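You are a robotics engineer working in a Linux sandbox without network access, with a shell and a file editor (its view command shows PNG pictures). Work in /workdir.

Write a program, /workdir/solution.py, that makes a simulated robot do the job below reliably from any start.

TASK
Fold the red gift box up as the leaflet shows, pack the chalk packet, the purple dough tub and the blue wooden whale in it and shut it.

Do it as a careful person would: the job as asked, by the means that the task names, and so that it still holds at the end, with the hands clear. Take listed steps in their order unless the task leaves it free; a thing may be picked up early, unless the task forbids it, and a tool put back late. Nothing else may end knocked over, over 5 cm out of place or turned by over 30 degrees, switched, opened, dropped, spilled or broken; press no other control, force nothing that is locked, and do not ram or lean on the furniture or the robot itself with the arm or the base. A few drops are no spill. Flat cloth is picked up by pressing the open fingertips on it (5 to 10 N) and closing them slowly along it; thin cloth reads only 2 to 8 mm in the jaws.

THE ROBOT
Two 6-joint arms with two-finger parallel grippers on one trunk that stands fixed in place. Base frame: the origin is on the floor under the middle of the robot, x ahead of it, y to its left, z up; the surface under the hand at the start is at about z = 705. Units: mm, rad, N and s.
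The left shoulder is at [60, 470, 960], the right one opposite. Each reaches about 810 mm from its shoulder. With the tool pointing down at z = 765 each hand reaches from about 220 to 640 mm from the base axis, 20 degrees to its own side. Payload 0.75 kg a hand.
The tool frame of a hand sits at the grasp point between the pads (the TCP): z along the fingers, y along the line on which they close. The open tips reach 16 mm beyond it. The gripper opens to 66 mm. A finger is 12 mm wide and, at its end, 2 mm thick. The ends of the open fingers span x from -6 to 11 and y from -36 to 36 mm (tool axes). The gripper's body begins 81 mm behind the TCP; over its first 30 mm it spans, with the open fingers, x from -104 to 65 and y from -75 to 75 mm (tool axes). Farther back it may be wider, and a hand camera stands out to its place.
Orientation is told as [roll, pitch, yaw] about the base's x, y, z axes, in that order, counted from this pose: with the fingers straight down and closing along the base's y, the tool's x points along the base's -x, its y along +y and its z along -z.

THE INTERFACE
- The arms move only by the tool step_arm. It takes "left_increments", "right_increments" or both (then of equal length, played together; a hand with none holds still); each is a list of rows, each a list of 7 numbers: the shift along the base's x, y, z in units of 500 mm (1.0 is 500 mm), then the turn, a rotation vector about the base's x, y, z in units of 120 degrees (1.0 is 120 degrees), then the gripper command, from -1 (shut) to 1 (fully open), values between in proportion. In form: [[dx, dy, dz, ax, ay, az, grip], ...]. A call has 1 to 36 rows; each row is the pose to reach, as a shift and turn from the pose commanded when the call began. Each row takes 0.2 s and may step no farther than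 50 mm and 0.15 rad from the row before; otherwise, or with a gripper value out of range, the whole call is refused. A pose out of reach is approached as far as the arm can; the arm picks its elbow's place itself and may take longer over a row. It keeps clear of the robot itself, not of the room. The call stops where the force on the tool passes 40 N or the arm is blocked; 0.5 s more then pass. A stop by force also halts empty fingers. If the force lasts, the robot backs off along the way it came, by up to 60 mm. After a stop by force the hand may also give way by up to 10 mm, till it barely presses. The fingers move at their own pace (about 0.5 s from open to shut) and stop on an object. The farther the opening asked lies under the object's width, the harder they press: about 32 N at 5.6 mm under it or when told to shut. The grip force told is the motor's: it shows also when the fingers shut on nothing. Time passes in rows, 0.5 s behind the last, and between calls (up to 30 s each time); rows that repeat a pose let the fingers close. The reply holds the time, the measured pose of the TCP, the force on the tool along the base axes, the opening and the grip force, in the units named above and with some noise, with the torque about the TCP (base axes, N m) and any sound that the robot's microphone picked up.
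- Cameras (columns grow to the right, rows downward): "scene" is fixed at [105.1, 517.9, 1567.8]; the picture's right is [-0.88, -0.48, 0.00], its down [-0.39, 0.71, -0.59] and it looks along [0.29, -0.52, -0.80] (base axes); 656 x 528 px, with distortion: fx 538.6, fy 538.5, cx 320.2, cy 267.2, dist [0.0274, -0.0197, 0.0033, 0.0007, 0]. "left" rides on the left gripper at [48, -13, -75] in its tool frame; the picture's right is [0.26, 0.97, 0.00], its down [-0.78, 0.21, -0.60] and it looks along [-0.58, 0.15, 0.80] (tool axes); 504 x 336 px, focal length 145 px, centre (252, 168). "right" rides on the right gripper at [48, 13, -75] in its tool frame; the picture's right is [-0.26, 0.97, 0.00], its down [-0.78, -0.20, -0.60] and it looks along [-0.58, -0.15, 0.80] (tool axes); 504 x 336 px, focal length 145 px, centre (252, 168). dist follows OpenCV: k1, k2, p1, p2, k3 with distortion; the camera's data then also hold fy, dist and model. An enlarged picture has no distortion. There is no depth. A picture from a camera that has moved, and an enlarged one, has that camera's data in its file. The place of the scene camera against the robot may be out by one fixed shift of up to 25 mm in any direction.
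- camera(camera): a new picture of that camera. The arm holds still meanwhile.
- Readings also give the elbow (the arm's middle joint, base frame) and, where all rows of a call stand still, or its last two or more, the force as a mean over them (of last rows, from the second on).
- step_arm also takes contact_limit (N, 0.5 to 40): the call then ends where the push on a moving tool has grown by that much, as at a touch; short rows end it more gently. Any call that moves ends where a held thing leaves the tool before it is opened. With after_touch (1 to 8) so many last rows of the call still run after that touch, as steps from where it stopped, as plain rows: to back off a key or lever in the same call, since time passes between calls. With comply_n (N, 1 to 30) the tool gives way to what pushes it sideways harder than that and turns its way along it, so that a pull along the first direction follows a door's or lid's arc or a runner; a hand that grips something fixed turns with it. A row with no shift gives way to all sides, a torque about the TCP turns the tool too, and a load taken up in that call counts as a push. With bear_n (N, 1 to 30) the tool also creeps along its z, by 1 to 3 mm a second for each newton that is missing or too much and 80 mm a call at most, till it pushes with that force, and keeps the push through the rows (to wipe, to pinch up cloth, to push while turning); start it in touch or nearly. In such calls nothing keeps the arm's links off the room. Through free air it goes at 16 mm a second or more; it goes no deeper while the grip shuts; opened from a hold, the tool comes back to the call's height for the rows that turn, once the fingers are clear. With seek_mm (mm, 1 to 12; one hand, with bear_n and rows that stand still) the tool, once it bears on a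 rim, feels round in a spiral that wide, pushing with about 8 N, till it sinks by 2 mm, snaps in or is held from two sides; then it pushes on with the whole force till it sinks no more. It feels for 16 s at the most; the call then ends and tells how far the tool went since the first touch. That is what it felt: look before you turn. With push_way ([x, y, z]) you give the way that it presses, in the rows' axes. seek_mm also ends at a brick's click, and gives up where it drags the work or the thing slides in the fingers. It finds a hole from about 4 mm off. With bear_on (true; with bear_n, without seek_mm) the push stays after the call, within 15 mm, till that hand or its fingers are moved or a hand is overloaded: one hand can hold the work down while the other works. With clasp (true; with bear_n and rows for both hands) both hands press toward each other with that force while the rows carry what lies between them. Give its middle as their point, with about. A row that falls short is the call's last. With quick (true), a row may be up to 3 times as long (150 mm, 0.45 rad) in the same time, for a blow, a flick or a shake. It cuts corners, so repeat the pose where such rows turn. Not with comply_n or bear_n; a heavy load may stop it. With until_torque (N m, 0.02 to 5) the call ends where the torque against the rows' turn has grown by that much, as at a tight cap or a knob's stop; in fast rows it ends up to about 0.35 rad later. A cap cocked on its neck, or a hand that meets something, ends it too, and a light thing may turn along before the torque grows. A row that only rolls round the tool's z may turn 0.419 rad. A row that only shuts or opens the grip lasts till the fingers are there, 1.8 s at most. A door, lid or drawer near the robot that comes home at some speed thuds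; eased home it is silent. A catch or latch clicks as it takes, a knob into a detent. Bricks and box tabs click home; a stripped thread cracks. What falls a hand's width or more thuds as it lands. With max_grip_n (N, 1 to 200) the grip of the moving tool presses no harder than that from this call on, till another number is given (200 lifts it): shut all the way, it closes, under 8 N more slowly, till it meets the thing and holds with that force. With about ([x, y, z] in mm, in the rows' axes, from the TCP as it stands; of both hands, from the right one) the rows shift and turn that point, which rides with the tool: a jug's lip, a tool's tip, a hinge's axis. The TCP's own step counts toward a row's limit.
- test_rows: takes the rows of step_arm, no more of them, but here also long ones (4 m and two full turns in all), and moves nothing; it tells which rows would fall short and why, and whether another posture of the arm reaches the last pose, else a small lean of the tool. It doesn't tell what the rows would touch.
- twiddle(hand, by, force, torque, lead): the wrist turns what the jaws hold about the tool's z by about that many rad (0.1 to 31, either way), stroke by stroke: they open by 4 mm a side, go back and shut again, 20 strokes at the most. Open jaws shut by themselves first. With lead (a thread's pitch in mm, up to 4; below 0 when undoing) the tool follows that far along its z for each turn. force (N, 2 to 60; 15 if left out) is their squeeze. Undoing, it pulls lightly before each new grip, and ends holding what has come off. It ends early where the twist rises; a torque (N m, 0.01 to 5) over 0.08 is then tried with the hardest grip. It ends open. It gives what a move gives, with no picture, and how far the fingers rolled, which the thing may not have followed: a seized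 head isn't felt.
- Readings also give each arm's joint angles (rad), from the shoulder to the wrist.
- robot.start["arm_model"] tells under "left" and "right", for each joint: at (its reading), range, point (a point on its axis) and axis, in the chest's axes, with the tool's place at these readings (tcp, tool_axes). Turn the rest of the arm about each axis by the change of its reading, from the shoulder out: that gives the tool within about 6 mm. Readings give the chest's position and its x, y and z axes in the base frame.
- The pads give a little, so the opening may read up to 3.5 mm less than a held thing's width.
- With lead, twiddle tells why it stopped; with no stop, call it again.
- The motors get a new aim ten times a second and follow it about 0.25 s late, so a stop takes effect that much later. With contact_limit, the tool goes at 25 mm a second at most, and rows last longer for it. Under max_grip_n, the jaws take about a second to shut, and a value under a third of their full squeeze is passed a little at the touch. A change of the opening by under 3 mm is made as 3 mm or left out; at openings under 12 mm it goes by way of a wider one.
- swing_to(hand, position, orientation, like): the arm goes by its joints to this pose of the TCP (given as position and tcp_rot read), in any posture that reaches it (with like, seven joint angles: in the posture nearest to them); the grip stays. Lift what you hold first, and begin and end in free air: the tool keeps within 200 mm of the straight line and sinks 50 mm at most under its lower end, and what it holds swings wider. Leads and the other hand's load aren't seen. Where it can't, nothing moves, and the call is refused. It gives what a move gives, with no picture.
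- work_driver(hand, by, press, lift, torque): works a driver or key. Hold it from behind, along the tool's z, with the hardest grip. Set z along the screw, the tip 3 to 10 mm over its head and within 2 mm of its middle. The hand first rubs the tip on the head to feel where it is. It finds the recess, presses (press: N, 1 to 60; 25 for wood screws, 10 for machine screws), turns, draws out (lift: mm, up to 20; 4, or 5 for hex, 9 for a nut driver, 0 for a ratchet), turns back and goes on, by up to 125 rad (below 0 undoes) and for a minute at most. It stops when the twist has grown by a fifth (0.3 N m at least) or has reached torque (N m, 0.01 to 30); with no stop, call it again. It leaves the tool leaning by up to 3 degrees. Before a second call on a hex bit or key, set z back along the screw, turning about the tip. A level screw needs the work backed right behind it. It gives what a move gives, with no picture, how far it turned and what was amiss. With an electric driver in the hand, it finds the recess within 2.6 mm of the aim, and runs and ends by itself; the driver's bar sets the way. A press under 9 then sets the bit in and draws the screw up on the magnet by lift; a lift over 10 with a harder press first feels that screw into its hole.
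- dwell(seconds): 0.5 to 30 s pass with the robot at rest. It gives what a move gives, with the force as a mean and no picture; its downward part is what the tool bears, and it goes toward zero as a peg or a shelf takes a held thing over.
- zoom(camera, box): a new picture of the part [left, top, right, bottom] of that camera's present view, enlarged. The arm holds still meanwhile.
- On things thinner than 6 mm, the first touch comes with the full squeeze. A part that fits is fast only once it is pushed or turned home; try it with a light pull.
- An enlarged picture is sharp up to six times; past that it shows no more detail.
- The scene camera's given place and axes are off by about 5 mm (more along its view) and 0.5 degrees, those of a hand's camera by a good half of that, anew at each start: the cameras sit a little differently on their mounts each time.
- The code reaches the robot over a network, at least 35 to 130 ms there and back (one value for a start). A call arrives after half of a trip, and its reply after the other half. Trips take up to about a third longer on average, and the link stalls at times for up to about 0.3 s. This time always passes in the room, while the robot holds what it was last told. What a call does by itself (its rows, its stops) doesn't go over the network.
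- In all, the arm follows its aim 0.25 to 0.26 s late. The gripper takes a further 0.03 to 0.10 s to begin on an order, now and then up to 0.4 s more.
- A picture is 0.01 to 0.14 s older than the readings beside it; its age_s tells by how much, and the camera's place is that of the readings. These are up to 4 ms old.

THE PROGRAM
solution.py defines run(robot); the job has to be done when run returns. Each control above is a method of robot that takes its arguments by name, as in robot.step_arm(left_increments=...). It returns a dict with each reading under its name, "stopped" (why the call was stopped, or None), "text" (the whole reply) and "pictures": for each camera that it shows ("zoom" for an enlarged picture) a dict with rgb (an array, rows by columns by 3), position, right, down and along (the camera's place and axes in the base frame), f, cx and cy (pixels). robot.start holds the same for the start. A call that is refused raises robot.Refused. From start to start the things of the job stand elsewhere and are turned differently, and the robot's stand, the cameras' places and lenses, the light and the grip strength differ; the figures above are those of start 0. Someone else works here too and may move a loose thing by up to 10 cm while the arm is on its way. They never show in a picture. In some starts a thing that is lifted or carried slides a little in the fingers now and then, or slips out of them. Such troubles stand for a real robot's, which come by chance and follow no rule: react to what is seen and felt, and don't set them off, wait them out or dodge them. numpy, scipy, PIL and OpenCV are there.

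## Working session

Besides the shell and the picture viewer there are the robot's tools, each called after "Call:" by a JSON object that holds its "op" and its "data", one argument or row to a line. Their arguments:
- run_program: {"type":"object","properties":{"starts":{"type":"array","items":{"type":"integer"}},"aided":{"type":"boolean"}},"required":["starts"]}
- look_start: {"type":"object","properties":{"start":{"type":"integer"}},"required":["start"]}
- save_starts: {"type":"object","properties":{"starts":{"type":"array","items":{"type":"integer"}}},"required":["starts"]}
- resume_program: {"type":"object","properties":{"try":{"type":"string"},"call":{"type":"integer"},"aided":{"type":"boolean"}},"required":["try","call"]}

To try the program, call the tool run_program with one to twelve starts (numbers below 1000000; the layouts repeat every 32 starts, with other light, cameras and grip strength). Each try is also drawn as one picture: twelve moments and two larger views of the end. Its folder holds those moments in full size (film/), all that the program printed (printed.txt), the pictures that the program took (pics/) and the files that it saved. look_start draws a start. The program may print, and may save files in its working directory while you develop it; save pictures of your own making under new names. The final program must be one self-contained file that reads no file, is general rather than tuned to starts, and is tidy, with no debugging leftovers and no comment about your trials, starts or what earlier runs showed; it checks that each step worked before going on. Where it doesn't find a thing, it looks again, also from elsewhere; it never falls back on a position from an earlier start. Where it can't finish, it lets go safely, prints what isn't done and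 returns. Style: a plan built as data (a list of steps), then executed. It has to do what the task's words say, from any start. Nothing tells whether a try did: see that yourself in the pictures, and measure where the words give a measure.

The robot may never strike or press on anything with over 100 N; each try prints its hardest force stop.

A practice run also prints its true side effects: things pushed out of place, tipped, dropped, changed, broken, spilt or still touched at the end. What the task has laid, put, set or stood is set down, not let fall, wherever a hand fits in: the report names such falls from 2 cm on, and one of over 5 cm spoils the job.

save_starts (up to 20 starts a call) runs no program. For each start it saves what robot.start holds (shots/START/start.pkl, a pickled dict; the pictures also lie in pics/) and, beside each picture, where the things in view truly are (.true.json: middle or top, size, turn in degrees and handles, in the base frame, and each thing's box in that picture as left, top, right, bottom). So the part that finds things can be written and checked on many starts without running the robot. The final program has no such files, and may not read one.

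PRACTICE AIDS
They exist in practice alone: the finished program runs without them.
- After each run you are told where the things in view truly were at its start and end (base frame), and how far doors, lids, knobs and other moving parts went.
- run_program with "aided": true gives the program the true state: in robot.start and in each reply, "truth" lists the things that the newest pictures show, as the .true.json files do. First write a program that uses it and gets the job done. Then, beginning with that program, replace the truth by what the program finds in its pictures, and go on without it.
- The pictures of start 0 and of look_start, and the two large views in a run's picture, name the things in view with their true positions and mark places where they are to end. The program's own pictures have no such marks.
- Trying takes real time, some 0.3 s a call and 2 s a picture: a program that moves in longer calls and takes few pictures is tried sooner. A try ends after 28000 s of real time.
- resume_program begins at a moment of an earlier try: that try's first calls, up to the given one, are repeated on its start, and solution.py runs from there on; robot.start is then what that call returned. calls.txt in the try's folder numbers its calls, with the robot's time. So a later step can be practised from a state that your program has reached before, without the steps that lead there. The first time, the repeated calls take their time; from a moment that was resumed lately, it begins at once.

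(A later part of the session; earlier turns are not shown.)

```bash
cd /workdir; cat src/l_job.py src/m_plan.py src/y_run.py; cat dev.py
```

```text
# ---------------------------------------------------------------- the job

class Job:
    """The two hands, and what is known of the box, the presents and the room."""

    def __init__(self, robot):
        self.session = Session(robot)
        self.left, self.right = Hand(self.session, 'left'), Hand(self.session, 'right')
        self.box = self.room = None
        self.doubts = {}        # how far each bend may be off (degrees)
        self.places = {}        # where each present was last seen, and its yaw
        self.surveyed = False   # whether the box has been seen whole since it was last touched

    # ---- getting about

    @property
    def safe_height(self):
        return max(TABLE + 50, self.box.top if self.box else 0) + 45

    def over(self, hand, pose):
        return hand.arm.pulled_in(raised(pose, max(0, self.safe_height - fingertips(pose)[2])))

    def approach(self, hand, pose):
        """Bring an empty hand to a pose from above."""
        if fingertips(hand.pose())[2] < self.safe_height - 10:
            hand.move(self.over(hand, hand.goal))
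        if hand.gap < OPEN - 2:
            hand.move((None, None, OPEN), (None,), (None,), max_grip_n=200)
        hand.swing(self.over(hand, pose))
        if fingertips(pose)[2] < self.safe_height and hand.fly(hand.arm.pulled_in(pose)):
            raise Failed('the hand met something on its way down')

    def park(self, hand):
        spot = np.array([330, 1.1 * hand.arm.shoulder[1], TABLE + 320])
        if np.linalg.norm(hand.pose()[0] - spot) > 40:
            self.approach(hand, (spot, DOWN))

    def make_way_for(self, hand):
        self.park(self.right if hand is self.left else self.left)

    def look_at(self, hand, point, yaws, distance, slants=()):
        self.approach(hand, lookout(hand, self.room, point, yaws, distance, slants))

    # ---- keeping track of the box

    def expect(self, bends, doubt):
        self.box = self.box.bent(bends)
        self.doubts |= dict.fromkeys(bends, doubt)

    def lock(self, bends):
        """Take note of creases that can no longer move."""
        self.box = self.box.bent(bends)
        self.doubts = {name: doubt for name, doubt in self.doubts.items() if name not in bends}

    def refit(self, box, cam, spread, least_share):
        """Fit the box to a picture, and keep the result if enough of its edges bear it out."""
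        box, covariance, share = fit_box(box, cam, spread, self.doubts)
        if share > least_share:
            self.box = box
            left = np.maximum(2.5, 1.5 * np.sqrt(np.diag(covariance)[6:]))
            self.doubts = {name: min(doubt, new, 8) for (name, doubt), new in zip(self.doubts.items(), left)}
        return share > least_share

    def rescan(self, box, cam, fresh, least_share):
        """Search a picture for bends that have just changed, given with their doubts, and then fit the whole box."""
        for name, doubt in fresh.items():
            box = fit_box(box, cam, [4, 4, 1, 0.2, 0.2, 1.5], {other: 3 for other in self.doubts if other != name})[0]
            box = box.bent({name: scan_bend([(box, cam)], name, box.bends[name], doubt)})
        return self.refit(box, cam, [4, 4, 2, 0.3, 0.3, 1.5], least_share)

    def survey(self):
        """Find the box and its bends from high above it, looking wider and from elsewhere if need be."""
        fresh, yaws = {name: doubt for name, doubt in self.doubts.items() if doubt > 10}, np.array([0, 180])
        for reach, swivel, turned, distance in ((40, 10, 0, 420), (160, 40, 0, 460), (260, 180, 70, 460), (260, 180, -70, 460)):
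            cam = self.overview(reach, turned + yaws, distance, [*fresh] if reach < 100 else [])
            box = locate_box(self.box, cam, reach, self.box.yaw + np.arange(-swivel, swivel + 1, 5))[0]
            if self.rescan(box, cam, fresh, 0.8 - reach / 1500):
                break
        else:
            raise Failed('the box is not to be seen')
        # One view leaves two bends open for a low panel at the box's side, and tends to make it look flat.
        low = {name: self.box.bends[name] for name in fresh if PANELS[name][2][0] and self.box.bends[name] < 60}
        unsure = {name: doubt for name, doubt in fresh.items() if self.doubts[name] > 5 or reach > 100 or name in low}
        if unsure:
            first, cam = (self.box, cam), self.overview(40, yaws + 50, 330, [*unsure], 1)
            self.rescan(self.box, cam, unsure, 0.7)
            for name, bend in low.items():
                both = bend, self.box.bends[name]
                self.box = self.box.bent({name: max(both) if np.ptp(both) < 16 else scan_bend([first, (self.box, cam)], name, 30, 14)})
        self.box, self.surveyed = self.box.placed(*self.box.origin[:2], self.box.yaw), True

    def overview(self, reach, yaws, distance, panels=(), across=0):
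        """A picture of the box, from over its middle or from beyond the outer edges of some panels."""
        corners = np.vstack(self.box.corners())
        middle = (corners.min(0) + corners.max(0)) / 2
        if panels:
            outer = np.mean([SAMPLES[name][0].mean(0) + 60 * PANELS[name][2] for name in panels], 0)
            x, y, z = self.box.local(middle)
            point = self.box.at(x + across * (outer[0] - x), min(outer[1], self.box.local(corners)[:, 1].max() + 30), z)
        self.look_at(self.left, point if panels else middle, self.box.yaw + yaws, distance)
        return self.left.view(corners + reach * np.sign(corners - middle) * (1, 1, 0))

    def tell_apart(self, cam, states, doubt):
        """Take the box to be in that one of some states which fits a picture best. Gives it, and the share of edges found."""
        fits = []
        for bends in states:
            box = locate_box(self.box.bent(bends), cam, 60, self.box.yaw + np.arange(-15, 16, 5))[0]
            fits.append((*fit_box(box, cam, [4, 4, 2, 0.3, 0.3, 1.5], {}), bends))
        box, _, share, bends = max(fits, key=lambda fit: fit[2])
        self.box = box.placed(*box.origin[:2], box.yaw)
        self.expect(bends, doubt)
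        return bends, share

    def look_before(self, hand, pose):
        """Look at the box from just above where the hand is going, so that the arm's errors cancel."""
        self.surveyed = False
        self.approach(hand, raised(pose, 110))
        cam = hand.view()
        if not self.refit(self.box, cam, [3, 3, 2, 0.3, 0.3, 0.7], 0.65):
            self.doubts = dict.fromkeys(self.doubts, 10)
            if not self.refit(self.box, cam, [5, 5, 2, 0.3, 0.3, 1.5], 0.5):
                raise Failed('the box is not where it was')

    # ---- keeping track of the presents

    def on_ground(self, place):
        """The point of the box's floor, the tray's floor or the table under a place."""
        return np.r_[place[:2], TABLE + (CARD if self.box.holds(place) else TRAY_FLOOR * self.room.in_tray(place))]

    def find(self, present):
        """Look for a present where it was last, then farther round, then in the box and in the tray."""
        last = self.places[present.name][0]
        for point, reach, yaws in ((last, 110, (0, 180)), (last, 220, (90, -90)), (self.box.origin, 220, (45, -135)),
                                   (self.room.tray[0], 260, (45, -135))):
            hand, point = self.left if point[1] > 0 else self.right, self.on_ground(point)
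            self.make_way_for(hand)
            self.look_at(hand, point, yaws, 200 + reach)
            cam = hand.view(point + block(*[(-reach - 40, reach + 40)] * 2, 0, 0))
            seen = present.find(cam, point, reach, self.room.is_open)
            if seen:
                self.places[present.name] = self.on_ground(seen[0]), seen[1]
                return
        raise Failed(f'the {present.name} is not to be seen')

    # ---- moving the box

    def take_wall(self, hand, pose, force):
        if hand.fly(jaws(shifted(pose, -55 * pose[1][:, 2]), 38), jaws(pose, 38), within=1.5):
            raise Failed('the hand met something on its way down')
        hand.grip(force)
        if not 1 < hand.gap < 14:
            raise Failed('the hand has missed the wall')

    def leave_wall(self, hand):
        hand.move((None, None, 34), (None,), (None,))
        hand.move(shifted(hand.goal, -60 * hand.goal[1][:, 2]))

    def handles(self, box):
        """Poses by which the box can be moved: holding a side that stands, or else pressing on its floor."""
        sides = [name for name in ('left side', 'right side') if box.bends[name] > 60]
        if not sides:
            return [Section(box.at(0, y), box.axes[:, axis], Z, flip).pose(0, CARD, 0, OPEN, 0)
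                    for y, axis in ((40, 0), (40, 1)) for flip in (1, -1)]
        return [box.section(name, flip).pose(*(26 * toward(box.bends[name])[:2]), box.bends[name] - 90, 0, 0)
                for name in sides for flip in (1, -1)]

    def move_box(self, route):
        """Slide the box along the route, as far as one hold can take it. True if that is about all the way."""
        hand = self.left
        tracks = list(zip(*[self.handles(self.box.placed(*place)) for place in route]))

        def range_of(index):
            eases = [float(ease_of(hand, self.room, *stacked(tracks[index][:n + 1]))) for n in range(len(route))]
            clear = self.box.distance(on_hand(BODY, *tracks[index][0][:2])).min() > 5
            return clear, sum(ease > 0.2 for ease in eases), eases[-1] if eases[-1] > 0.2 else eases[0]

        index = max(range(len(tracks)), key=range_of)
        count = max(2, range_of(index)[1])
        self.look_before(hand, tracks[index][0])
        first = self.handles(self.box)[index]
        track = [shifted(pose, first[0] - tracks[index][0][0]) for pose in tracks[index][:count]]
        if first[2] == OPEN:
            plant(hand, first, 8)
            bear(hand, hand.path([first, *track, track[-1]], step=8), 12)
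            hand.move(raised(jaws(hand.pose(), OPEN), 40))
        else:
            self.take_wall(hand, first, 20)
            hand.move(*[raised(pose, 1) for pose in track], (None,), step=12, swivel=0.06)
            self.leave_wall(hand)
        moved = self.box.placed(*route[count - 1])
        self.places |= {name: (moved.at(*self.box.local(place)), yaw + moved.yaw - self.box.yaw)
                        for name, (place, yaw) in self.places.items() if self.box.holds(place)}
        self.box = moved
        return count >= len(route) - 1

    def make_room(self, step, later):
        """Move the box till the hands can do this step, and give the variant that they do most easily."""
        arrived = True
        for moves in range(6):
            places = Places(self.box, self.room, False)
            eases = step.eases(self, places, [places.here])[:, 0]
            if max(eases) > 0.55 - 0.1 * moves and arrived:
                break
            handles = self.handles(self.box)
            may_turn = handles[0][2] < OPEN or moves > 0        # a flat blank is turned only if sliding it isn't enough
            route = find_route(self.box, self.room, [{self.left: [pose]} for pose in handles], may_turn,
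                               [partial(other.eases, self) for other in (step, *later[:7])])
            if len(route) > 1:
                arrived = self.move_box(route)
                self.survey()
            elif may_turn:
                break
        if max(eases) < -0.3:
            raise Failed('there is no place where the hands can do it')
        return step.variants[int(np.argmax(eases))]

    # ---- getting to know the place

    def calibrate(self, hand, first, point, box, trust):
        pictures = [first]
        for pose in calibration_poses(hand.arm, point):
            if is_clear(self.room, pose):
                hand.fly(pose)
                pictures.append(hand.picture())
        box, agreeing = calibrate(hand.arm, pictures, box, trust)
        hand.goal = (*hand.pose(), OPEN)
        return box, agreeing, pictures

    def find_blank(self):
        """Find the flat blank, and learn the left arm's errors from it. Gives the pictures taken."""
        for x, y, yaw in ((400, 280, 0), (400, 280, 180), (380, 100, 90), (380, 480, -90)):
            point = np.array([x, y, TABLE])
            self.look_at(self.left, point, (yaw,), 460)
            first = self.left.picture()
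            box, cover = locate_box(Box(point, np.eye(3)), self.left.arm.camera(first), 280, np.arange(0, 360, 6))
            if cover > 0.4:
                point = np.clip(box.origin, (350, 250, 0), (450, 400, TABLE))
                box, agreeing, pictures = self.calibrate(self.left, first, point, box, 40)
                if agreeing >= 4:
                    self.box = box
                    return pictures
        raise Failed('the flat box is not to be seen')

    def find_presents(self):
        """Find the tray and what lies in it. Gives the tray and the pictures taken."""
        hand, pictures, point = self.right, [], np.array([420, -150, TABLE + TRAY_FLOOR])
        for yaw, reach in ((90, 260), (90, 200), (-90, 260), (0, 260), (180, 260)):
            self.look_at(hand, point, (yaw,), 440)
            pictures.append(hand.picture(point + block((-reach, reach), (-reach, reach), 0, 0)))
            cam = hand.arm.camera(pictures[-1])
            tub = TUB.find(cam, point, reach)
            if tub and np.linalg.norm(tub[0] - point) < 40:
                found = {present: present.find(cam, tub[0], 125) for present in (CHALK, TUB, WHALE)}
                if all(found.values()):
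                    self.places = {present.name: place for present, place in found.items()}
                    return find_tray(cam, tub[0]), pictures
            point = tub[0] if tub else point
        raise Failed('the presents are not to be seen')

    def look_round(self):
        self.park(self.right)
        pictures = self.find_blank()
        for y, yaw in ((420, 0), (130, 0), (480, -90)):
            self.look_at(self.left, np.array([520, y, TABLE]), (yaw,), 440)
            pictures.append(self.left.picture())
        cams = [self.left.arm.camera(picture) for picture in pictures]
        self.survey()
        self.park(self.left)
        end = min((self.box.at(0, y) for y in (-110, 230)), key=lambda point: point[1])
        self.look_at(self.right, end, (90, -90), 420)
        pictures = self.calibrate(self.right, self.right.picture(), end, self.box, 5)[2]
        tray, more = self.find_presents()
        self.room = Room(cams + [self.right.arm.camera(picture) for picture in pictures + more], self.box, tray)
        self.park(self.right)

    # ---- working through the plan

    def let_go(self):
        """Open both hands and lift them clear."""
        for hand in (self.left, self.right):
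            if fingertips(hand.pose())[2] < self.safe_height - 10:
                if hand.gap > 25 and hand.squeeze > 4:
                    hand.touch(fingertips(hand.pose())[2] - TABLE)
                hand.move(jaws(hand.pose(), min(OPEN, hand.gap + 20)), (None,), (None,), max_grip_n=200)
                hand.move(self.over(hand, hand.goal))
        self.park(self.right)

    def carry_out(self, step, later):
        """Try a step till it is seen to be done."""
        tries, mishaps, trouble = 0, 0, Failed('it has not worked in several tries')
        while True:
            spent = tries >= step.tries or mishaps > 4
            try:
                if not self.surveyed:
                    self.survey()
                if step.done(self) or spent and step.will_do(self):
                    return
                if spent:
                    raise trouble
                variant = self.make_room(step, later)
                self.surveyed = False
                step.perform(self, variant)
                tries += 1
            except Failed as why:
                if spent:
                    raise
                mishaps, trouble, self.surveyed = mishaps + 1, why, False
                self.let_go()


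# ---------------------------------------------------------------- the plan

def make_plan(box):
    """The steps in the leaflet's order. The flap is creased less than the wings, since its spring holds the lid shut."""
    sides = ('right', 'left') if box.axes[0, 0] > 0 else ('left', 'right')
    side, wing = Flap(51.5), Flap(43)
    return [
        *[Crease(f'{name} side', 86, side, most=160, inmost=-31) for name in sides],
        *[SweepEar(f'{name} {end} ear', 58) for end in ('front', 'back') for name in sides],
        Crease('inner wall', 34, Flap(50.5), most=95, inmost=-3, hold=0.5),
        RaiseTop('wall top', 70),
        Crease('front wall', 39, Flap(58), most=82, inmost=-23, slack=6),
        *[Crease(f'{name} side', 84, side, most=97, inmost=-30, slack=20, hold=0.5) for name in sides],
        RollIn(),
        *[Crease(f'{name} lid wing', 90, wing, most=160, inmost=-30, slack=4) for name in sides],
        Crease('lid flap', 60, wing, most=118, inmost=-30, slack=6, hold=0.5),
        *[TuckEar(f'{name} back ear', 86, slack=4) for name in sides],
        RaiseLid('back wall', 30),
        Pack(CHALK, (-34, 0), 90),
        Pack(TUB, (34, 39), 90),
        Pack(WHALE, (33, -19), 0),
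        Shut(),
    ]


def run(robot):
    job, to_do = Job(robot), None
    try:
        job.look_round()
        to_do = make_plan(job.box)
        while to_do:
            job.carry_out(to_do[0], to_do[1:])
            to_do.pop(0)
        print('The box is folded, packed and shut.')
    except Failed as why:
        print(f'Stopped, since {why}. Not done:', ', '.join(step.name for step in to_do) if to_do else 'the whole job')
    try:
        job.let_go()
        job.park(job.left)
    except Failed as why:
        print(f'The hands could not be taken clear, since {why}.')

# ---- development harness
import pickle, os, sys
np.set_printoptions(precision=1,suppress=True,linewidth=200)
_LOG=[]
def log(*a):
    if not _LOG: _LOG.append(open('log.txt','w'))
    print(*a,file=_LOG[0],flush=True)
class _P(pickle.Pickler):
    def persistent_id(s,o):
        if isinstance(o,type) and o.__module__==Session.__module__: return o.__name__
        if o is DEV.get('robot',0): return 'ROBOT'
class _U(pickle.Unpickler):
    def persistent_load(s,n): return DEV['robot'] if n=='ROBOT' else globals()[n]
DEV={'truth':{},'fresh':set(),'calls':0}
def _note(r):
    if r.get('truth'): DEV['fresh']=set()
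    for t in r.get('truth',[]) or []:
        k=t['name'].replace('red gift box','').strip() or 'box';DEV['truth'][k]=t;DEV['fresh'].add(k)
_call0=Session.call
def _call(s,name,**kw):
    DEV['calls']+=1
    r=_call0(s,name,**kw);_note(r)
    if 'left_position' in r:
        s.last={k:v for k,v in r.items() if k not in('pictures','truth')}
        extra=[l for l in r['text'].split('\n') if not re.match(r'(time|(left|right)(_position|_tcp_rot|_ft_force|_wrist_torque|_finger_gap|_gripper_force|_joint|_elbow|_mean force| joints)|chest|stopped|truth|stops so far)',l) and l.strip()]
        st=r['stopped'] and r['stopped'].replace('the force on the tool ','').split('(the read')[0].replace('the commanded pose is now the measured one','C=M').replace('(left hand): ','').replace('stopped in ','')
        if extra or (st and 'as much as' not in st): log('  call',DEV['calls'],name,st,extra or '')
    return r
Session.call=_call
def mark(job,tag=''):
    os.makedirs('st',exist_ok=True)
    if job.room is not None and job.room.clear.dtype!='f4': job.room.clear=job.room.clear.astype('f4')
    room,job.room=job.room,None
    if room is not None and not os.path.exists('st/room.pkl'): _P(open('st/room.pkl','wb')).dump(room)
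    _P(open('st/%d.pkl'%DEV['calls'],'wb')).dump((job,{k:v for k,v in DEV.items() if k!='robot'}));job.room=room;log('== mark',DEV['calls'],tag)
def restore(robot,f):
    DEV['robot']=robot;job,d=_U(open('/workdir/runs/'+f+'.pkl','rb')).load();DEV.update(d);_note(robot.start)
    for h in(job.left,job.right): h.arm.__dict__.setdefault('extra',np.zeros((2,6)))
    job.room=_U(open('/workdir/runs/'+f.split('/')[0]+'/st/room.pkl','rb')).load();return job
def begin(robot): DEV['robot']=robot;_note(robot.start)
def truebox():
    truth=DEV['truth'];b=truth['box'];c=np.array(b['centre'])
    M={'back wall':(0,76.6),'front wall':(0,-76.6),'right side':(91.5,0),'left side':(-91.5,0)}
    F={'lid':(0,127.6),'lid flap':(0,270.7),'right lid wing':(87,199.3),'left lid wing':(-87,199.3)}
    if all(abs(truth[k]['now'])<2 for k in('lid','back wall') if k in truth): M.update(F)
    A=[(0,0)];B=[c[:2]]
    for k,v in M.items():
        if k in DEV['fresh']: A+=[v];B+=[truth[k]['pivot'][:2]]
    A=np.array(A)@[1,1j];B=np.array(B)@[1,1j]
    r=np.sum((B-B.mean())*np.conj(A-A.mean()))+5000*np.exp(1j*np.radians(b['yaw']));r/=abs(r);t=B.mean()-r*A.mean()
    return Box([t.real,t.imag,705],turn(Z,np.degrees(np.angle(r))),{k:truth[k]['now'] for k in PANELS if k in truth})
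def short(k): return ''.join(w[0] for w in k.split())
def tstate():
    T=DEV['truth'];b=T['box']
    return ' '.join('%s=%.0f'%(short(k),t['now']) for k,t in sorted(T.items()) if k in PANELS and k in DEV['fresh'] and abs(t['now'])>0.9)+' @%d,%d,%d y%d t%d'%(*b['centre'],b['yaw'],b['tilt'])+('' if 'box' in DEV['fresh'] else ' STALE')
_fit0=fit_box
def fit_box(*a):
    r=_fit0(*a);DEV['share']=r[2];return r
_refit0=Job.refit
def _refit(j,box,cam,spread,least):
    before=dict(j.doubts);prior=j.box;ok=_refit0(j,box,cam,spread,least);kind='S' if spread[0]>3 else 'l'
    os.makedirs('looks',exist_ok=True);T=truebox() if 'box' in DEV['truth'] else None
    pickle.dump(dict(cam={k:v for k,v in cam.items() if k!='red'},truth=T and T.__dict__,fresh=set(DEV['fresh']),prior=prior.__dict__,doubts=before,kind=kind,got=j.box.__dict__),open('looks/%03d.pkl'%DEV['calls'],'wb'))
    b=j.box;out=[]
    for k in PANELS:
        t=T.bends[k] if T and k in DEV['fresh'] else None
        if before.get(k,0)>6.5 or t is not None and abs(t-b.bends[k])>5: out.append('%s=%.0f/%s'%(short(k),b.bends[k],'?' if t is None else '%.0f'%t))
    log(' ',kind,DEV['calls'],'%.2f'%DEV['share'],'' if ok else 'REJECT','%d,%d/%d'%(*b.origin[:2],b.yaw),T and (b.origin-T.origin).round().astype(int),*out,('TILT %d'%DEV['truth']['box']['tilt'] if T and DEV['truth']['box']['tilt']>2 else ''))
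    return ok
Job.refit=_refit
_room0=Job.make_room
def _room(j,step,later):
    try: v=_room0(j,step,later)
    except Failed as e: log(' ROOM',e);raise
    P=Places(j.box,j.room,False);log(' try',v,'ease %.1f'%step.eases(j,P,[P.here]).max(),*(np.round(step.course(j.box)[1])[[0,-1],0] if isinstance(step,Crease) else ()));return v
Job.make_room=_room
_move0=Job.move_box
def _move(j,route): log(' move',route[0].round(),route[-1].round(),len(route));return _move0(j,route)
Job.move_box=_move
_go0=Job.let_go
def _go(j): log(' MISHAP',DEV['calls'],sys.exc_info()[1],'g%.1f,%.1f'%(j.left.gap,j.right.gap));_go0(j)
Job.let_go=_go
def work(j,first=0,last=None):
    plan=make_plan(DEV.setdefault("box0",j.box))
    for i in range(first,last or len(plan)):
        mark(j,'%d %s t%d'%(i,plan[i].name,j.session.last['time']))
        try: j.carry_out(plan[i],plan[i+1:])
        except Failed as e: log('FAILED',e);break
    else: mark(j,'end')
    if 'box' in DEV['truth']: log(tstate())
_choose0=Pack.choose
def _choose(s,j):
    r=_choose0(s,j);z=r[1][1][:,2];log(' carry',r[0].name,'lean %.0f roll %.0f'%(np.degrees(np.arcsin(z[0])),np.degrees(np.arcsin(z[1]))),r[2].round(),r[3].round());return r
Pack.choose=_choose
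_pf0=Present.find
def _pf(s,cam,centre,reach,allowed=None):
    r=_pf0(s,cam,centre,reach,allowed);t=DEV['truth'].get(s.name) if s.name in DEV['fresh'] else None
    if reach>30 or not r: log('  f',DEV['calls'],short(s.name),reach,r and (r[0][:2].round(),round(r[1])),t and ((np.array(t['centre'])-(r[0] if r else 0)).round(),round(t['yaw']),round(t['tilt'])))
    return r
Present.find=_pf
_insp0=Shut.inspect
def _insp(s,j):
    global fit_box
    keep,got=fit_box,[]
    def spy(box,cam,*a): r=keep(box,cam,*a);got.append((r[2],cam));return r
    prior=j.box;fit_box=spy
    try: _insp0(s,j)
    finally: fit_box=keep
    T=truebox() if 'box' in DEV['truth'] else None;os.makedirs('looks',exist_ok=True)
    pickle.dump(dict(cam={k:v for k,v in got[0][1].items() if k!='red'},truth=T and T.__dict__,prior=prior.__dict__,got=j.box.__dict__,kind='I'),open('looks/I%03d.pkl'%DEV['calls'],'wb'))
    log(' inspect',DEV['calls'],*['%.2f'%g[0] for g in got],s.shut,T and tstate())
Shut.inspect=_insp
_tell0=Job.tell_apart
def _tell(s,cam,states,doubt):
    r=_tell0(s,cam,states,doubt);log(' told',states.index(r[0]),'%.2f'%r[1],'box' in DEV['truth'] and tstate());return r
Job.tell_apart=_tell
_lsb0=let_spring_back
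def let_spring_back(j,sec):
    e=sec.inner_tip(j.left)[0];DEV['share']=None;_lsb0(j,sec)
    if DEV['share'] is not None: log('  off e%.0f %.2f'%(e,DEV['share']))
_plant0=plant
def plant(hand,pose,*a):
    _plant0(hand,pose,*a);m=np.hypot(*(hand.pose()[0]-pose[0])[:2])
    if m>4: log('  miss %.0f'%m)
```

```bash
cd /workdir; grep -n "mark 430" -A22 runs/150_start103/log.txt | cut -c1-200; sed -n 430,470p runs/150_start103/calls.txt | cut -c1-220; ls runs/150_start103/pics | tail -40 | tr '\n' ' '; cat lib.py
```

```text
102:== mark 430 8 fold the front wall t972
103- try 1 ease 1.3 1.0 55.0
104-  l 433 0.78  412,205/-168 [-1 -7 -1] wt=50/57 iw=54/44 ls=66/72 
105-  off e-4 0.99
106-  S 448 0.95  412,204/-168 [-2 -2  0] fw=24/24 wt=57/66 iw=54/42 
107- try 1 ease 1.2 25.0 82.0
108-  l 451 1.00  413,201/-168 [-1 -4  1] wt=54/66 iw=54/42 lfe=72/78 
109-  call 458 step_arm row 1 the held thing left the tool; C=M 
110-  off e-9 0.59
111-  S 467 0.01 REJECT 413,201/-168 [  42 -190    1] fw=41/43 wt=54/51 iw=54/39 rfe=77/89 lfe=72/89 TILT 68
112-  S 470 0.06 REJECT 413,201/-168 [ 5 59  1] fw=41/41 wt=54/51 iw=54/39 rfe=77/89 lfe=72/89 TILT 67
113-  S 473 0.00 REJECT 413,201/-168 [-33  64   1] fw=41/41 wt=54/51 iw=54/39 rfe=77/89 lfe=72/89 TILT 72
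114-  S 476 0.07 REJECT 413,201/-168 [-24  53   1] fw=41/41 wt=54/51 iw=54/39 rfe=77/89 lfe=72/89 TILT 70
115- MISHAP 476 the box is not to be seen g65.8,66.0
116-  S 479 0.00 REJECT 413,201/-168 [  41 -193    1] fw=41/41 wt=54/51 iw=54/39 rfe=77/89 lfe=72/89 TILT 69
117-  S 482 0.04 REJECT 413,201/-168 [ 7 59  1] fw=41/41 wt=54/51 iw=54/39 rfe=77/89 lfe=72/89 TILT 67
118-  S 485 0.00 REJECT 413,201/-168 [-34  62   1] fw=41/41 wt=54/51 iw=54/39 rfe=77/89 lfe=72/89 TILT 72
119-  S 488 0.07 REJECT 413,201/-168 [-24  52   1] fw=41/41 wt=54/51 iw=54/39 rfe=77/89 lfe=72/89 TILT 70
120- MISHAP 488 the box is not to be seen g65.8,66.0
121-  S 491 0.00 REJECT 413,201/-168 [  42 -193    1] fw=41/41 wt=54/52 iw=54/39 rfe=77/89 lfe=72/89 TILT 69
122-  S 494 0.06 REJECT 413,201/-168 [ 8 59  1] fw=41/40 wt=54/52 iw=54/39 rfe=77/89 lfe=72/89 TILT 67
123-  S 497 0.00 REJECT 413,201/-168 [-34  61   1] fw=41/40 wt=54/52 iw=54/40 rfe=77/89 lfe=72/89 TILT 72
124-  S 500 0.07 REJECT 413,201/-168 [-23  51   1] fw=41/40 wt=54/52 iw=54/40 rfe=77/89 lfe=72/89 TILT 70
430 972.4 s zoom
431 974.6 s swing_to
432 975.6 s dwell
433 975.7 s camera
434 977.8 s step_arm
435 978.8 s step_arm
436 981.0 s step_arm
437 982.1 s step_arm
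438 999.5 s step_arm
439 1004.5 s step_arm
440 1006.3 s step_arm
441 1008.0 s step_arm
442 1009.2 s step_arm
443 1010.3 s dwell
444 1010.3 s camera
445 1011.4 s step_arm
446 1013.0 s swing_to
447 1014.1 s dwell
448 1014.1 s zoom
449 1016.3 s swing_to
450 1017.4 s dwell
451 1017.4 s camera
452 1019.5 s step_arm
453 1021.7 s step_arm
454 1022.9 s step_arm
455 1025.5 s step_arm
456 1030.8 s step_arm
457 1061.4 s dwell
458 1062.5 s step_arm
459 1064.8 s step_arm
460 1066.6 s step_arm
461 1067.8 s step_arm
462 1068.8 s dwell
463 1068.9 s camera
464 1070.0 s step_arm
465 1071.6 s swing_to
466 1072.6 s dwell
467 1072.7 s zoom
468 1074.9 s swing_to
469 1076.0 s dwell
470 1076.0 s zoom
532_zoom.json 532_zoom.png 535_zoom.json 535_zoom.png 538_zoom.json 538_zoom.png 541_zoom.json 541_zoom.png 544_zoom.json 544_zoom.png 547_zoom.json 547_zoom.png 550_zoom.json 550_zoom.png 553_zoom.json 553_zoom.png 556_zoom.json 556_zoom.png 559_zoom.json 559_zoom.png 562_zoom.json 562_zoom.png 566_zoom.json 566_zoom.png 569_zoom.json 569_zoom.png 572_zoom.json 572_zoom.png 575_zoom.json 575_zoom.png 578_zoom.json 578_zoom.png 581_zoom.json 581_zoom.png 584_zoom.json 584_zoom.png 587_zoom.json 587_zoom.png 590_zoom.json 590_zoom.png import sys,pickle
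exec(open('solution.py').read())
class U(pickle.Unpickler):
    def persistent_load(s,n): return None if n=='ROBOT' else globals()[n]
def load(f):
    run=f.split('/')[0]
    j,d=U(open('runs/'+f+'.pkl','rb')).load();j.room=U(open('runs/'+run+'/st/room.pkl','rb')).load();DEV.update(d);j.left.most_push=27;return j
def roomimg(j,box=None):
    h=(j.room.clear<=0).sum(2)*7
    im=cv2.applyColorMap(np.clip(h,0,255).astype('u1'),cv2.COLORMAP_JET);im[h==0]=255
    im=cv2.resize(im,None,fx=3,fy=3,interpolation=0)
    for c in (box or j.box).corners():
        cv2.polylines(im,[(((c-j.room.corner)[:,1::-1])/7*3).astype('i4')],True,(0,0,200),1)
    return im[::-1,::-1].copy()
def look(run,n):
    d=pickle.load(open('runs/%s/looks/%s.pkl'%(run,n),'rb'));d['cam']['red']=redness(d['cam']['rgb'])
    for k in('prior','got','truth'):
        if d[k]: b=Box(0,0);b.__dict__.update(d[k]);d[k]=b
    return d
def gam(a,g=.6): return ((a/255.)**g*255).astype('u1')[...,::-1].copy()
def draw(d,box=None,scale=1):
    im=cv2.resize(gam(d['cam']['rgb']),None,fx=scale,fy=scale)
    _,_,p,n,band=visible_edges(box or d['got'],d['cam'])
    for q,b in zip(p,band): cv2.circle(im,tuple((q*scale).astype(int)),1,(255,255,0) if b else(0,255,0),-1)
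    return im
```

```bash
cd /workdir; cat src/f_fold.py src/c_box.py
```

```text
# ---------------------------------------------------------------- folding

TAPER = 0.093       # the pads lean apart behind their tips by this much per mm
SQUARE = -1.5       # roll at which one tip is on the card and the other just over the table
FLUSH = -2.4        # roll at which both touch
FULL_ROLL = 47.0
SLIDES = 42.0       # a flap bent this much more than the roll slides up the pad
PIN = 21.0          # force that pins the card (N)


def set_after(peak):
    """The bend that a crease keeps once it has been bent this far."""
    return max(0.0, 0.6 * (peak - 17))


class Flap:
    """A panel seen along its crease. A narrow strip between two creases may come before it and takes half the bend."""

    def __init__(self, length, strip=0.0):
        self.length, self.strip = length, strip

    def point(self, bend, share=1.0):
        """The point of its outer face at this share of its length."""
        along, normal = np.array([cosd(bend), sind(bend)]), np.array([sind(bend), -cosd(bend)])
        root = self.strip * np.array([cosd(bend / 2), sind(bend / 2)]) + (0, CARD / 2)
        return root + share * self.length * along + CARD / 2 * normal

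    def jaw_gap(self, bend, roll, anchor):
        """The gap at which the outer finger meets it while the inner one stands at anchor."""
        across, up = np.array([cosd(roll), sind(roll)]), np.array([-sind(roll), cosd(roll)])
        edge, normal = self.point(bend) - (anchor, CARD), np.array([sind(bend), -cosd(bend)])
        return edge @ (across - TAPER * up) if bend < roll + 85 else (edge @ normal) / (across @ normal)

    def course(self, bend, most, inmost):
        """Where the inner finger stands, and the (bend, roll) by which the outer one lifts it as far as it can.

        A low flap's edge sticks on the pad and rises with the roll; a steep one slides and can be shut in the jaws."""
        e, h = self.point(bend)
        anchor = max(inmost, e - TAPER * h - OPEN + 4)
        roll = FLUSH if bend < 6 else SQUARE
        held_at, course = (self.point(bend) - (anchor, CARD)) @ (-sind(roll), cosd(roll)), [(bend, roll)]
        while bend - roll < SLIDES and roll < FULL_ROLL and bend < most:
            bend += 3
            edge = self.point(bend) - (anchor, CARD)
            roll = min(FULL_ROLL, heading(edge) - math.degrees(math.asin(held_at / np.linalg.norm(edge))))
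            course.append((bend, roll))
        while bend - roll >= SLIDES and bend < most:
            bend = min(most, bend + 5)
            roll = min(roll + 3.5, FULL_ROLL, heading(self.point(bend, 0.75) - (anchor, CARD)))
            course.append((bend, roll))
        return anchor, course


def ear_poses(box, name, flip, most=140):
    """One finger stands inside the corner, where it backs the side, and the other sweeps the ear round against it."""
    side, _, out, _ = PANELS[name]
    inward, ahead = -box.axes @ PANELS[side][2], box.axes @ out
    anchor = np.array([17.0, -30.0])
    foot = box.at(PANELS[side][1][0], PANELS[name][1][1], CARD) + anchor[0] * inward + anchor[1] * ahead
    splay, swings = min(0, box.bends[name]) - 10, np.arange(25, 75)
    corners = anchor + (OPEN + 4) * np.c_[-sind(swings), cosd(swings)] + 19 * np.c_[cosd(swings), sind(swings)]
    clear = corners @ (-cosd(splay), sind(splay)) > 50 * cosd(box.bends[side]) + 4
    first = swings[np.argmax(clear)] if clear.any() else swings[-1]
    tips = [anchor + OPEN * np.array([-sind(first), cosd(first)])]
    for bend in np.linspace(0, most, 15):
        radius = 28 + 4 * bend / 140
        tips.append(radius * np.array([sind(bend), cosd(bend)]) + CARD / 2 * np.array([-cosd(bend), sind(bend)]))
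    return [Section(foot, unit(u * inward + v * ahead), box.axes[:, 2], flip).pose(0, 0, 3.5, min(OPEN, math.hypot(u, v)))
            for u, v in tips - anchor]


def tuck_poses(box, name, flip, most=121):
    """One finger stands on the back wall, and the other draws the ear in toward it."""
    side, _, out, _ = PANELS[name]
    inward, ahead = -box.axes @ PANELS[side][2], box.axes @ out
    anchor = np.array([72.0, 25.0])
    foot = box.at(PANELS[side][1][0], PANELS[name][1][1], CARD) + anchor[0] * inward + anchor[1] * ahead
    tips = [40 * np.array([sind(bend), cosd(bend)]) for bend in np.linspace(22, most, 14)]
    return [Section(foot, unit(u * inward + v * ahead), box.axes[:, 2], flip).pose(0, 0, 5, math.hypot(u, v))
            for u, v in tips - anchor]

# ---------------------------------------------------------------- the box

CARD = 3.0      # thickness


def box_panels():
    """name: (parent, a point of its crease, direction away from the crease, outline), on the flat blank.

    The origin is the middle of the floor and y points toward the lid."""
    def both(half):
        return half + [(-x, y) for x, y in half[::-1]]

    panels = {
        'floor': (None, (0, 0), (1, 0), both([(91.5, -76.6), (91.5, 76.6)])),
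        'front wall': ('floor', (0, -76.6), (0, -1), both([(93.5, -127.7), (93.5, -76.6)])),
        'wall top': ('front wall', (0, -127.7), (0, -1), both([(89, -134.5), (89, -127.7)])),
        'inner wall': ('wall top', (0, -134.5), (0, -1),
                       both([(33, -185), (35, -188), (65, -188), (67, -185), (86, -185), (89, -134.5)])),
        'back wall': ('floor', (0, 76.6), (0, 1), both([(93.5, 76.6), (93.5, 127.6)])),
        'lid': ('back wall', (0, 127.6), (0, 1), both([(87.2, 127.6), (87.2, 270.7)])),
        'lid flap': ('lid', (0, 270.7), (0, 1), both([(82, 270.7), (70.5, 314)])),
    }
    for side, s in (('right', 1), ('left', -1)):
        def placed(outline, t=1):
            return [(s * x, t * y) for x, y in outline][::s * t]

        panels[f'{side} side'] = ('floor', (91.5 * s, 0), (s, 0),
                                  placed([(91.5, -73.2), (143, -73.2), (143, 73.2), (91.5, 73.2)]))
        for end, t in (('front', -1), ('back', 1)):
            panels[f'{side} {end} ear'] = (f'{side} side', (118 * s, 73.2 * t), (0, t),
                                           placed([(95, 73.2), (141, 73.2), (141, 113.5), (131, 133), (95, 133)], t))
        panels[f'{side} lid wing'] = ('lid', (87.2 * s, 212), (s, 0),
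                                      placed([(87.2, 135), (100, 142), (112, 153), (130, 182), (130, 248), (87.2, 264)]))
    return {name: (parent, np.array([*at, CARD / 2]), np.array([*out, 0.0]), np.array(outline, float))
            for name, (parent, at, out, outline) in panels.items()}


PANELS = box_panels()
HULLS = {name: cv2.convexHull(panel[3].astype('f4'))[:, 0].astype(float) for name, panel in PANELS.items()}


def offspring(name):
    """A panel and all that hang on it."""
    return [name] + [n for child, panel in PANELS.items() if panel[0] == name for n in offspring(child)]


class Box:
    """Where the box stands and how far each crease is bent (degrees)."""

    def __init__(self, origin, axes, bends=None):
        self.origin, self.axes = np.array(origin, float), axes
        self.bends = dict.fromkeys(PANELS, 0.0) | (bends or {})

    def frames(self):
        """For each panel, the turn and shift that take it from the flat blank to the room."""
        frames = {None: (self.axes, self.origin)}
        for name, (parent, at, out, _) in PANELS.items():
            r, t = frames[parent]
            bend = turn((out[1], -out[0], 0), self.bends[name])
            frames[name] = (r @ bend, t + r @ (at - bend @ at))
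        return frames

    @property
    def yaw(self):
        return heading(self.axes[:, 0])

    def placed(self, x, y, yaw):
        return Box((x, y, TABLE), turn(Z, yaw), self.bends)

    def bent(self, bends):
        return Box(self.origin, self.axes, self.bends | bends)

    def corners(self, names=PANELS):
        """The corners of each of these panels."""
        frames = self.frames()
        return [np.c_[HULLS[name], np.full(len(HULLS[name]), CARD / 2)] @ frames[name][0].T + frames[name][1]
                for name in names]

    @property
    def top(self):
        return np.vstack(self.corners())[:, 2].max()

    def distance(self, points, but=()):
        """How far the points are from the nearest card, but for some panels."""
        nearest, frames = np.inf, self.frames()
        for name in PANELS.keys() - but:
            (r, t), hull = frames[name], HULLS[name]
            flat = (points - t) @ r
            beside = np.linalg.norm(flat[..., :2] - np.clip(flat[..., :2], hull.min(0), hull.max(0)), axis=-1)
            nearest = np.minimum(nearest, np.hypot(beside, flat[..., 2] - CARD / 2))
        return nearest

    def at(self, x, y, z=0.0):
        return self.origin + self.axes @ (x, y, z)

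    def local(self, points):
        return (points - self.origin) @ self.axes

    def holds(self, point):
        return (np.abs(self.local(point)[:2]) < (90, 75)).all()

    def section(self, name, flip=1, along=0.0):
        """The plane across a crease whose parent panel lies flat."""
        _, at, out, _ = PANELS[name]
        return Section(self.at(*at[:2]) + along * self.axes @ np.cross(Z, out), self.axes @ out, self.axes[:, 2], flip)


class Section:
    """A plane across a crease: e points outward from the crease, h up from the table.

    The jaws close in this plane; roll lifts the outer finger above the inner one."""

    def __init__(self, origin, out, up, flip):
        self.origin, self.out, self.up, self.flip = origin, out, up, flip

    def point(self, e, h):
        return self.origin + e * self.out + h * self.up

    def pose(self, e, h, roll, gap, finger=-1):
        """The pose with the tip of the inner finger (-1), the outer one (1) or their middle (0) at (e, h)."""
        across = self.out * cosd(roll) + self.up * sind(roll)
        z = self.out * sind(roll) - self.up * cosd(roll)
        y = across * self.flip
        return self.point(e, h) - finger * across * gap / 2 - TIP * z, np.stack([np.cross(y, z), y, z], 1), gap

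    def local(self, p):
        return np.array([(p - self.origin) @ self.out, (p - self.origin) @ self.up])

    def inner_tip(self, hand):
        """Where the inner finger of a hand has got to: e, h and the roll."""
        p, r = hand.pose()
        across = self.flip * r[:, 1]
        return *self.local(fingertips((p, r)) - across * hand.gap / 2), math.degrees(math.asin(across @ self.up))

    def outer_tip(self, hand):
        e, h, roll = self.inner_tip(hand)
        return e + hand.gap * cosd(roll), h + hand.gap * sind(roll)
```

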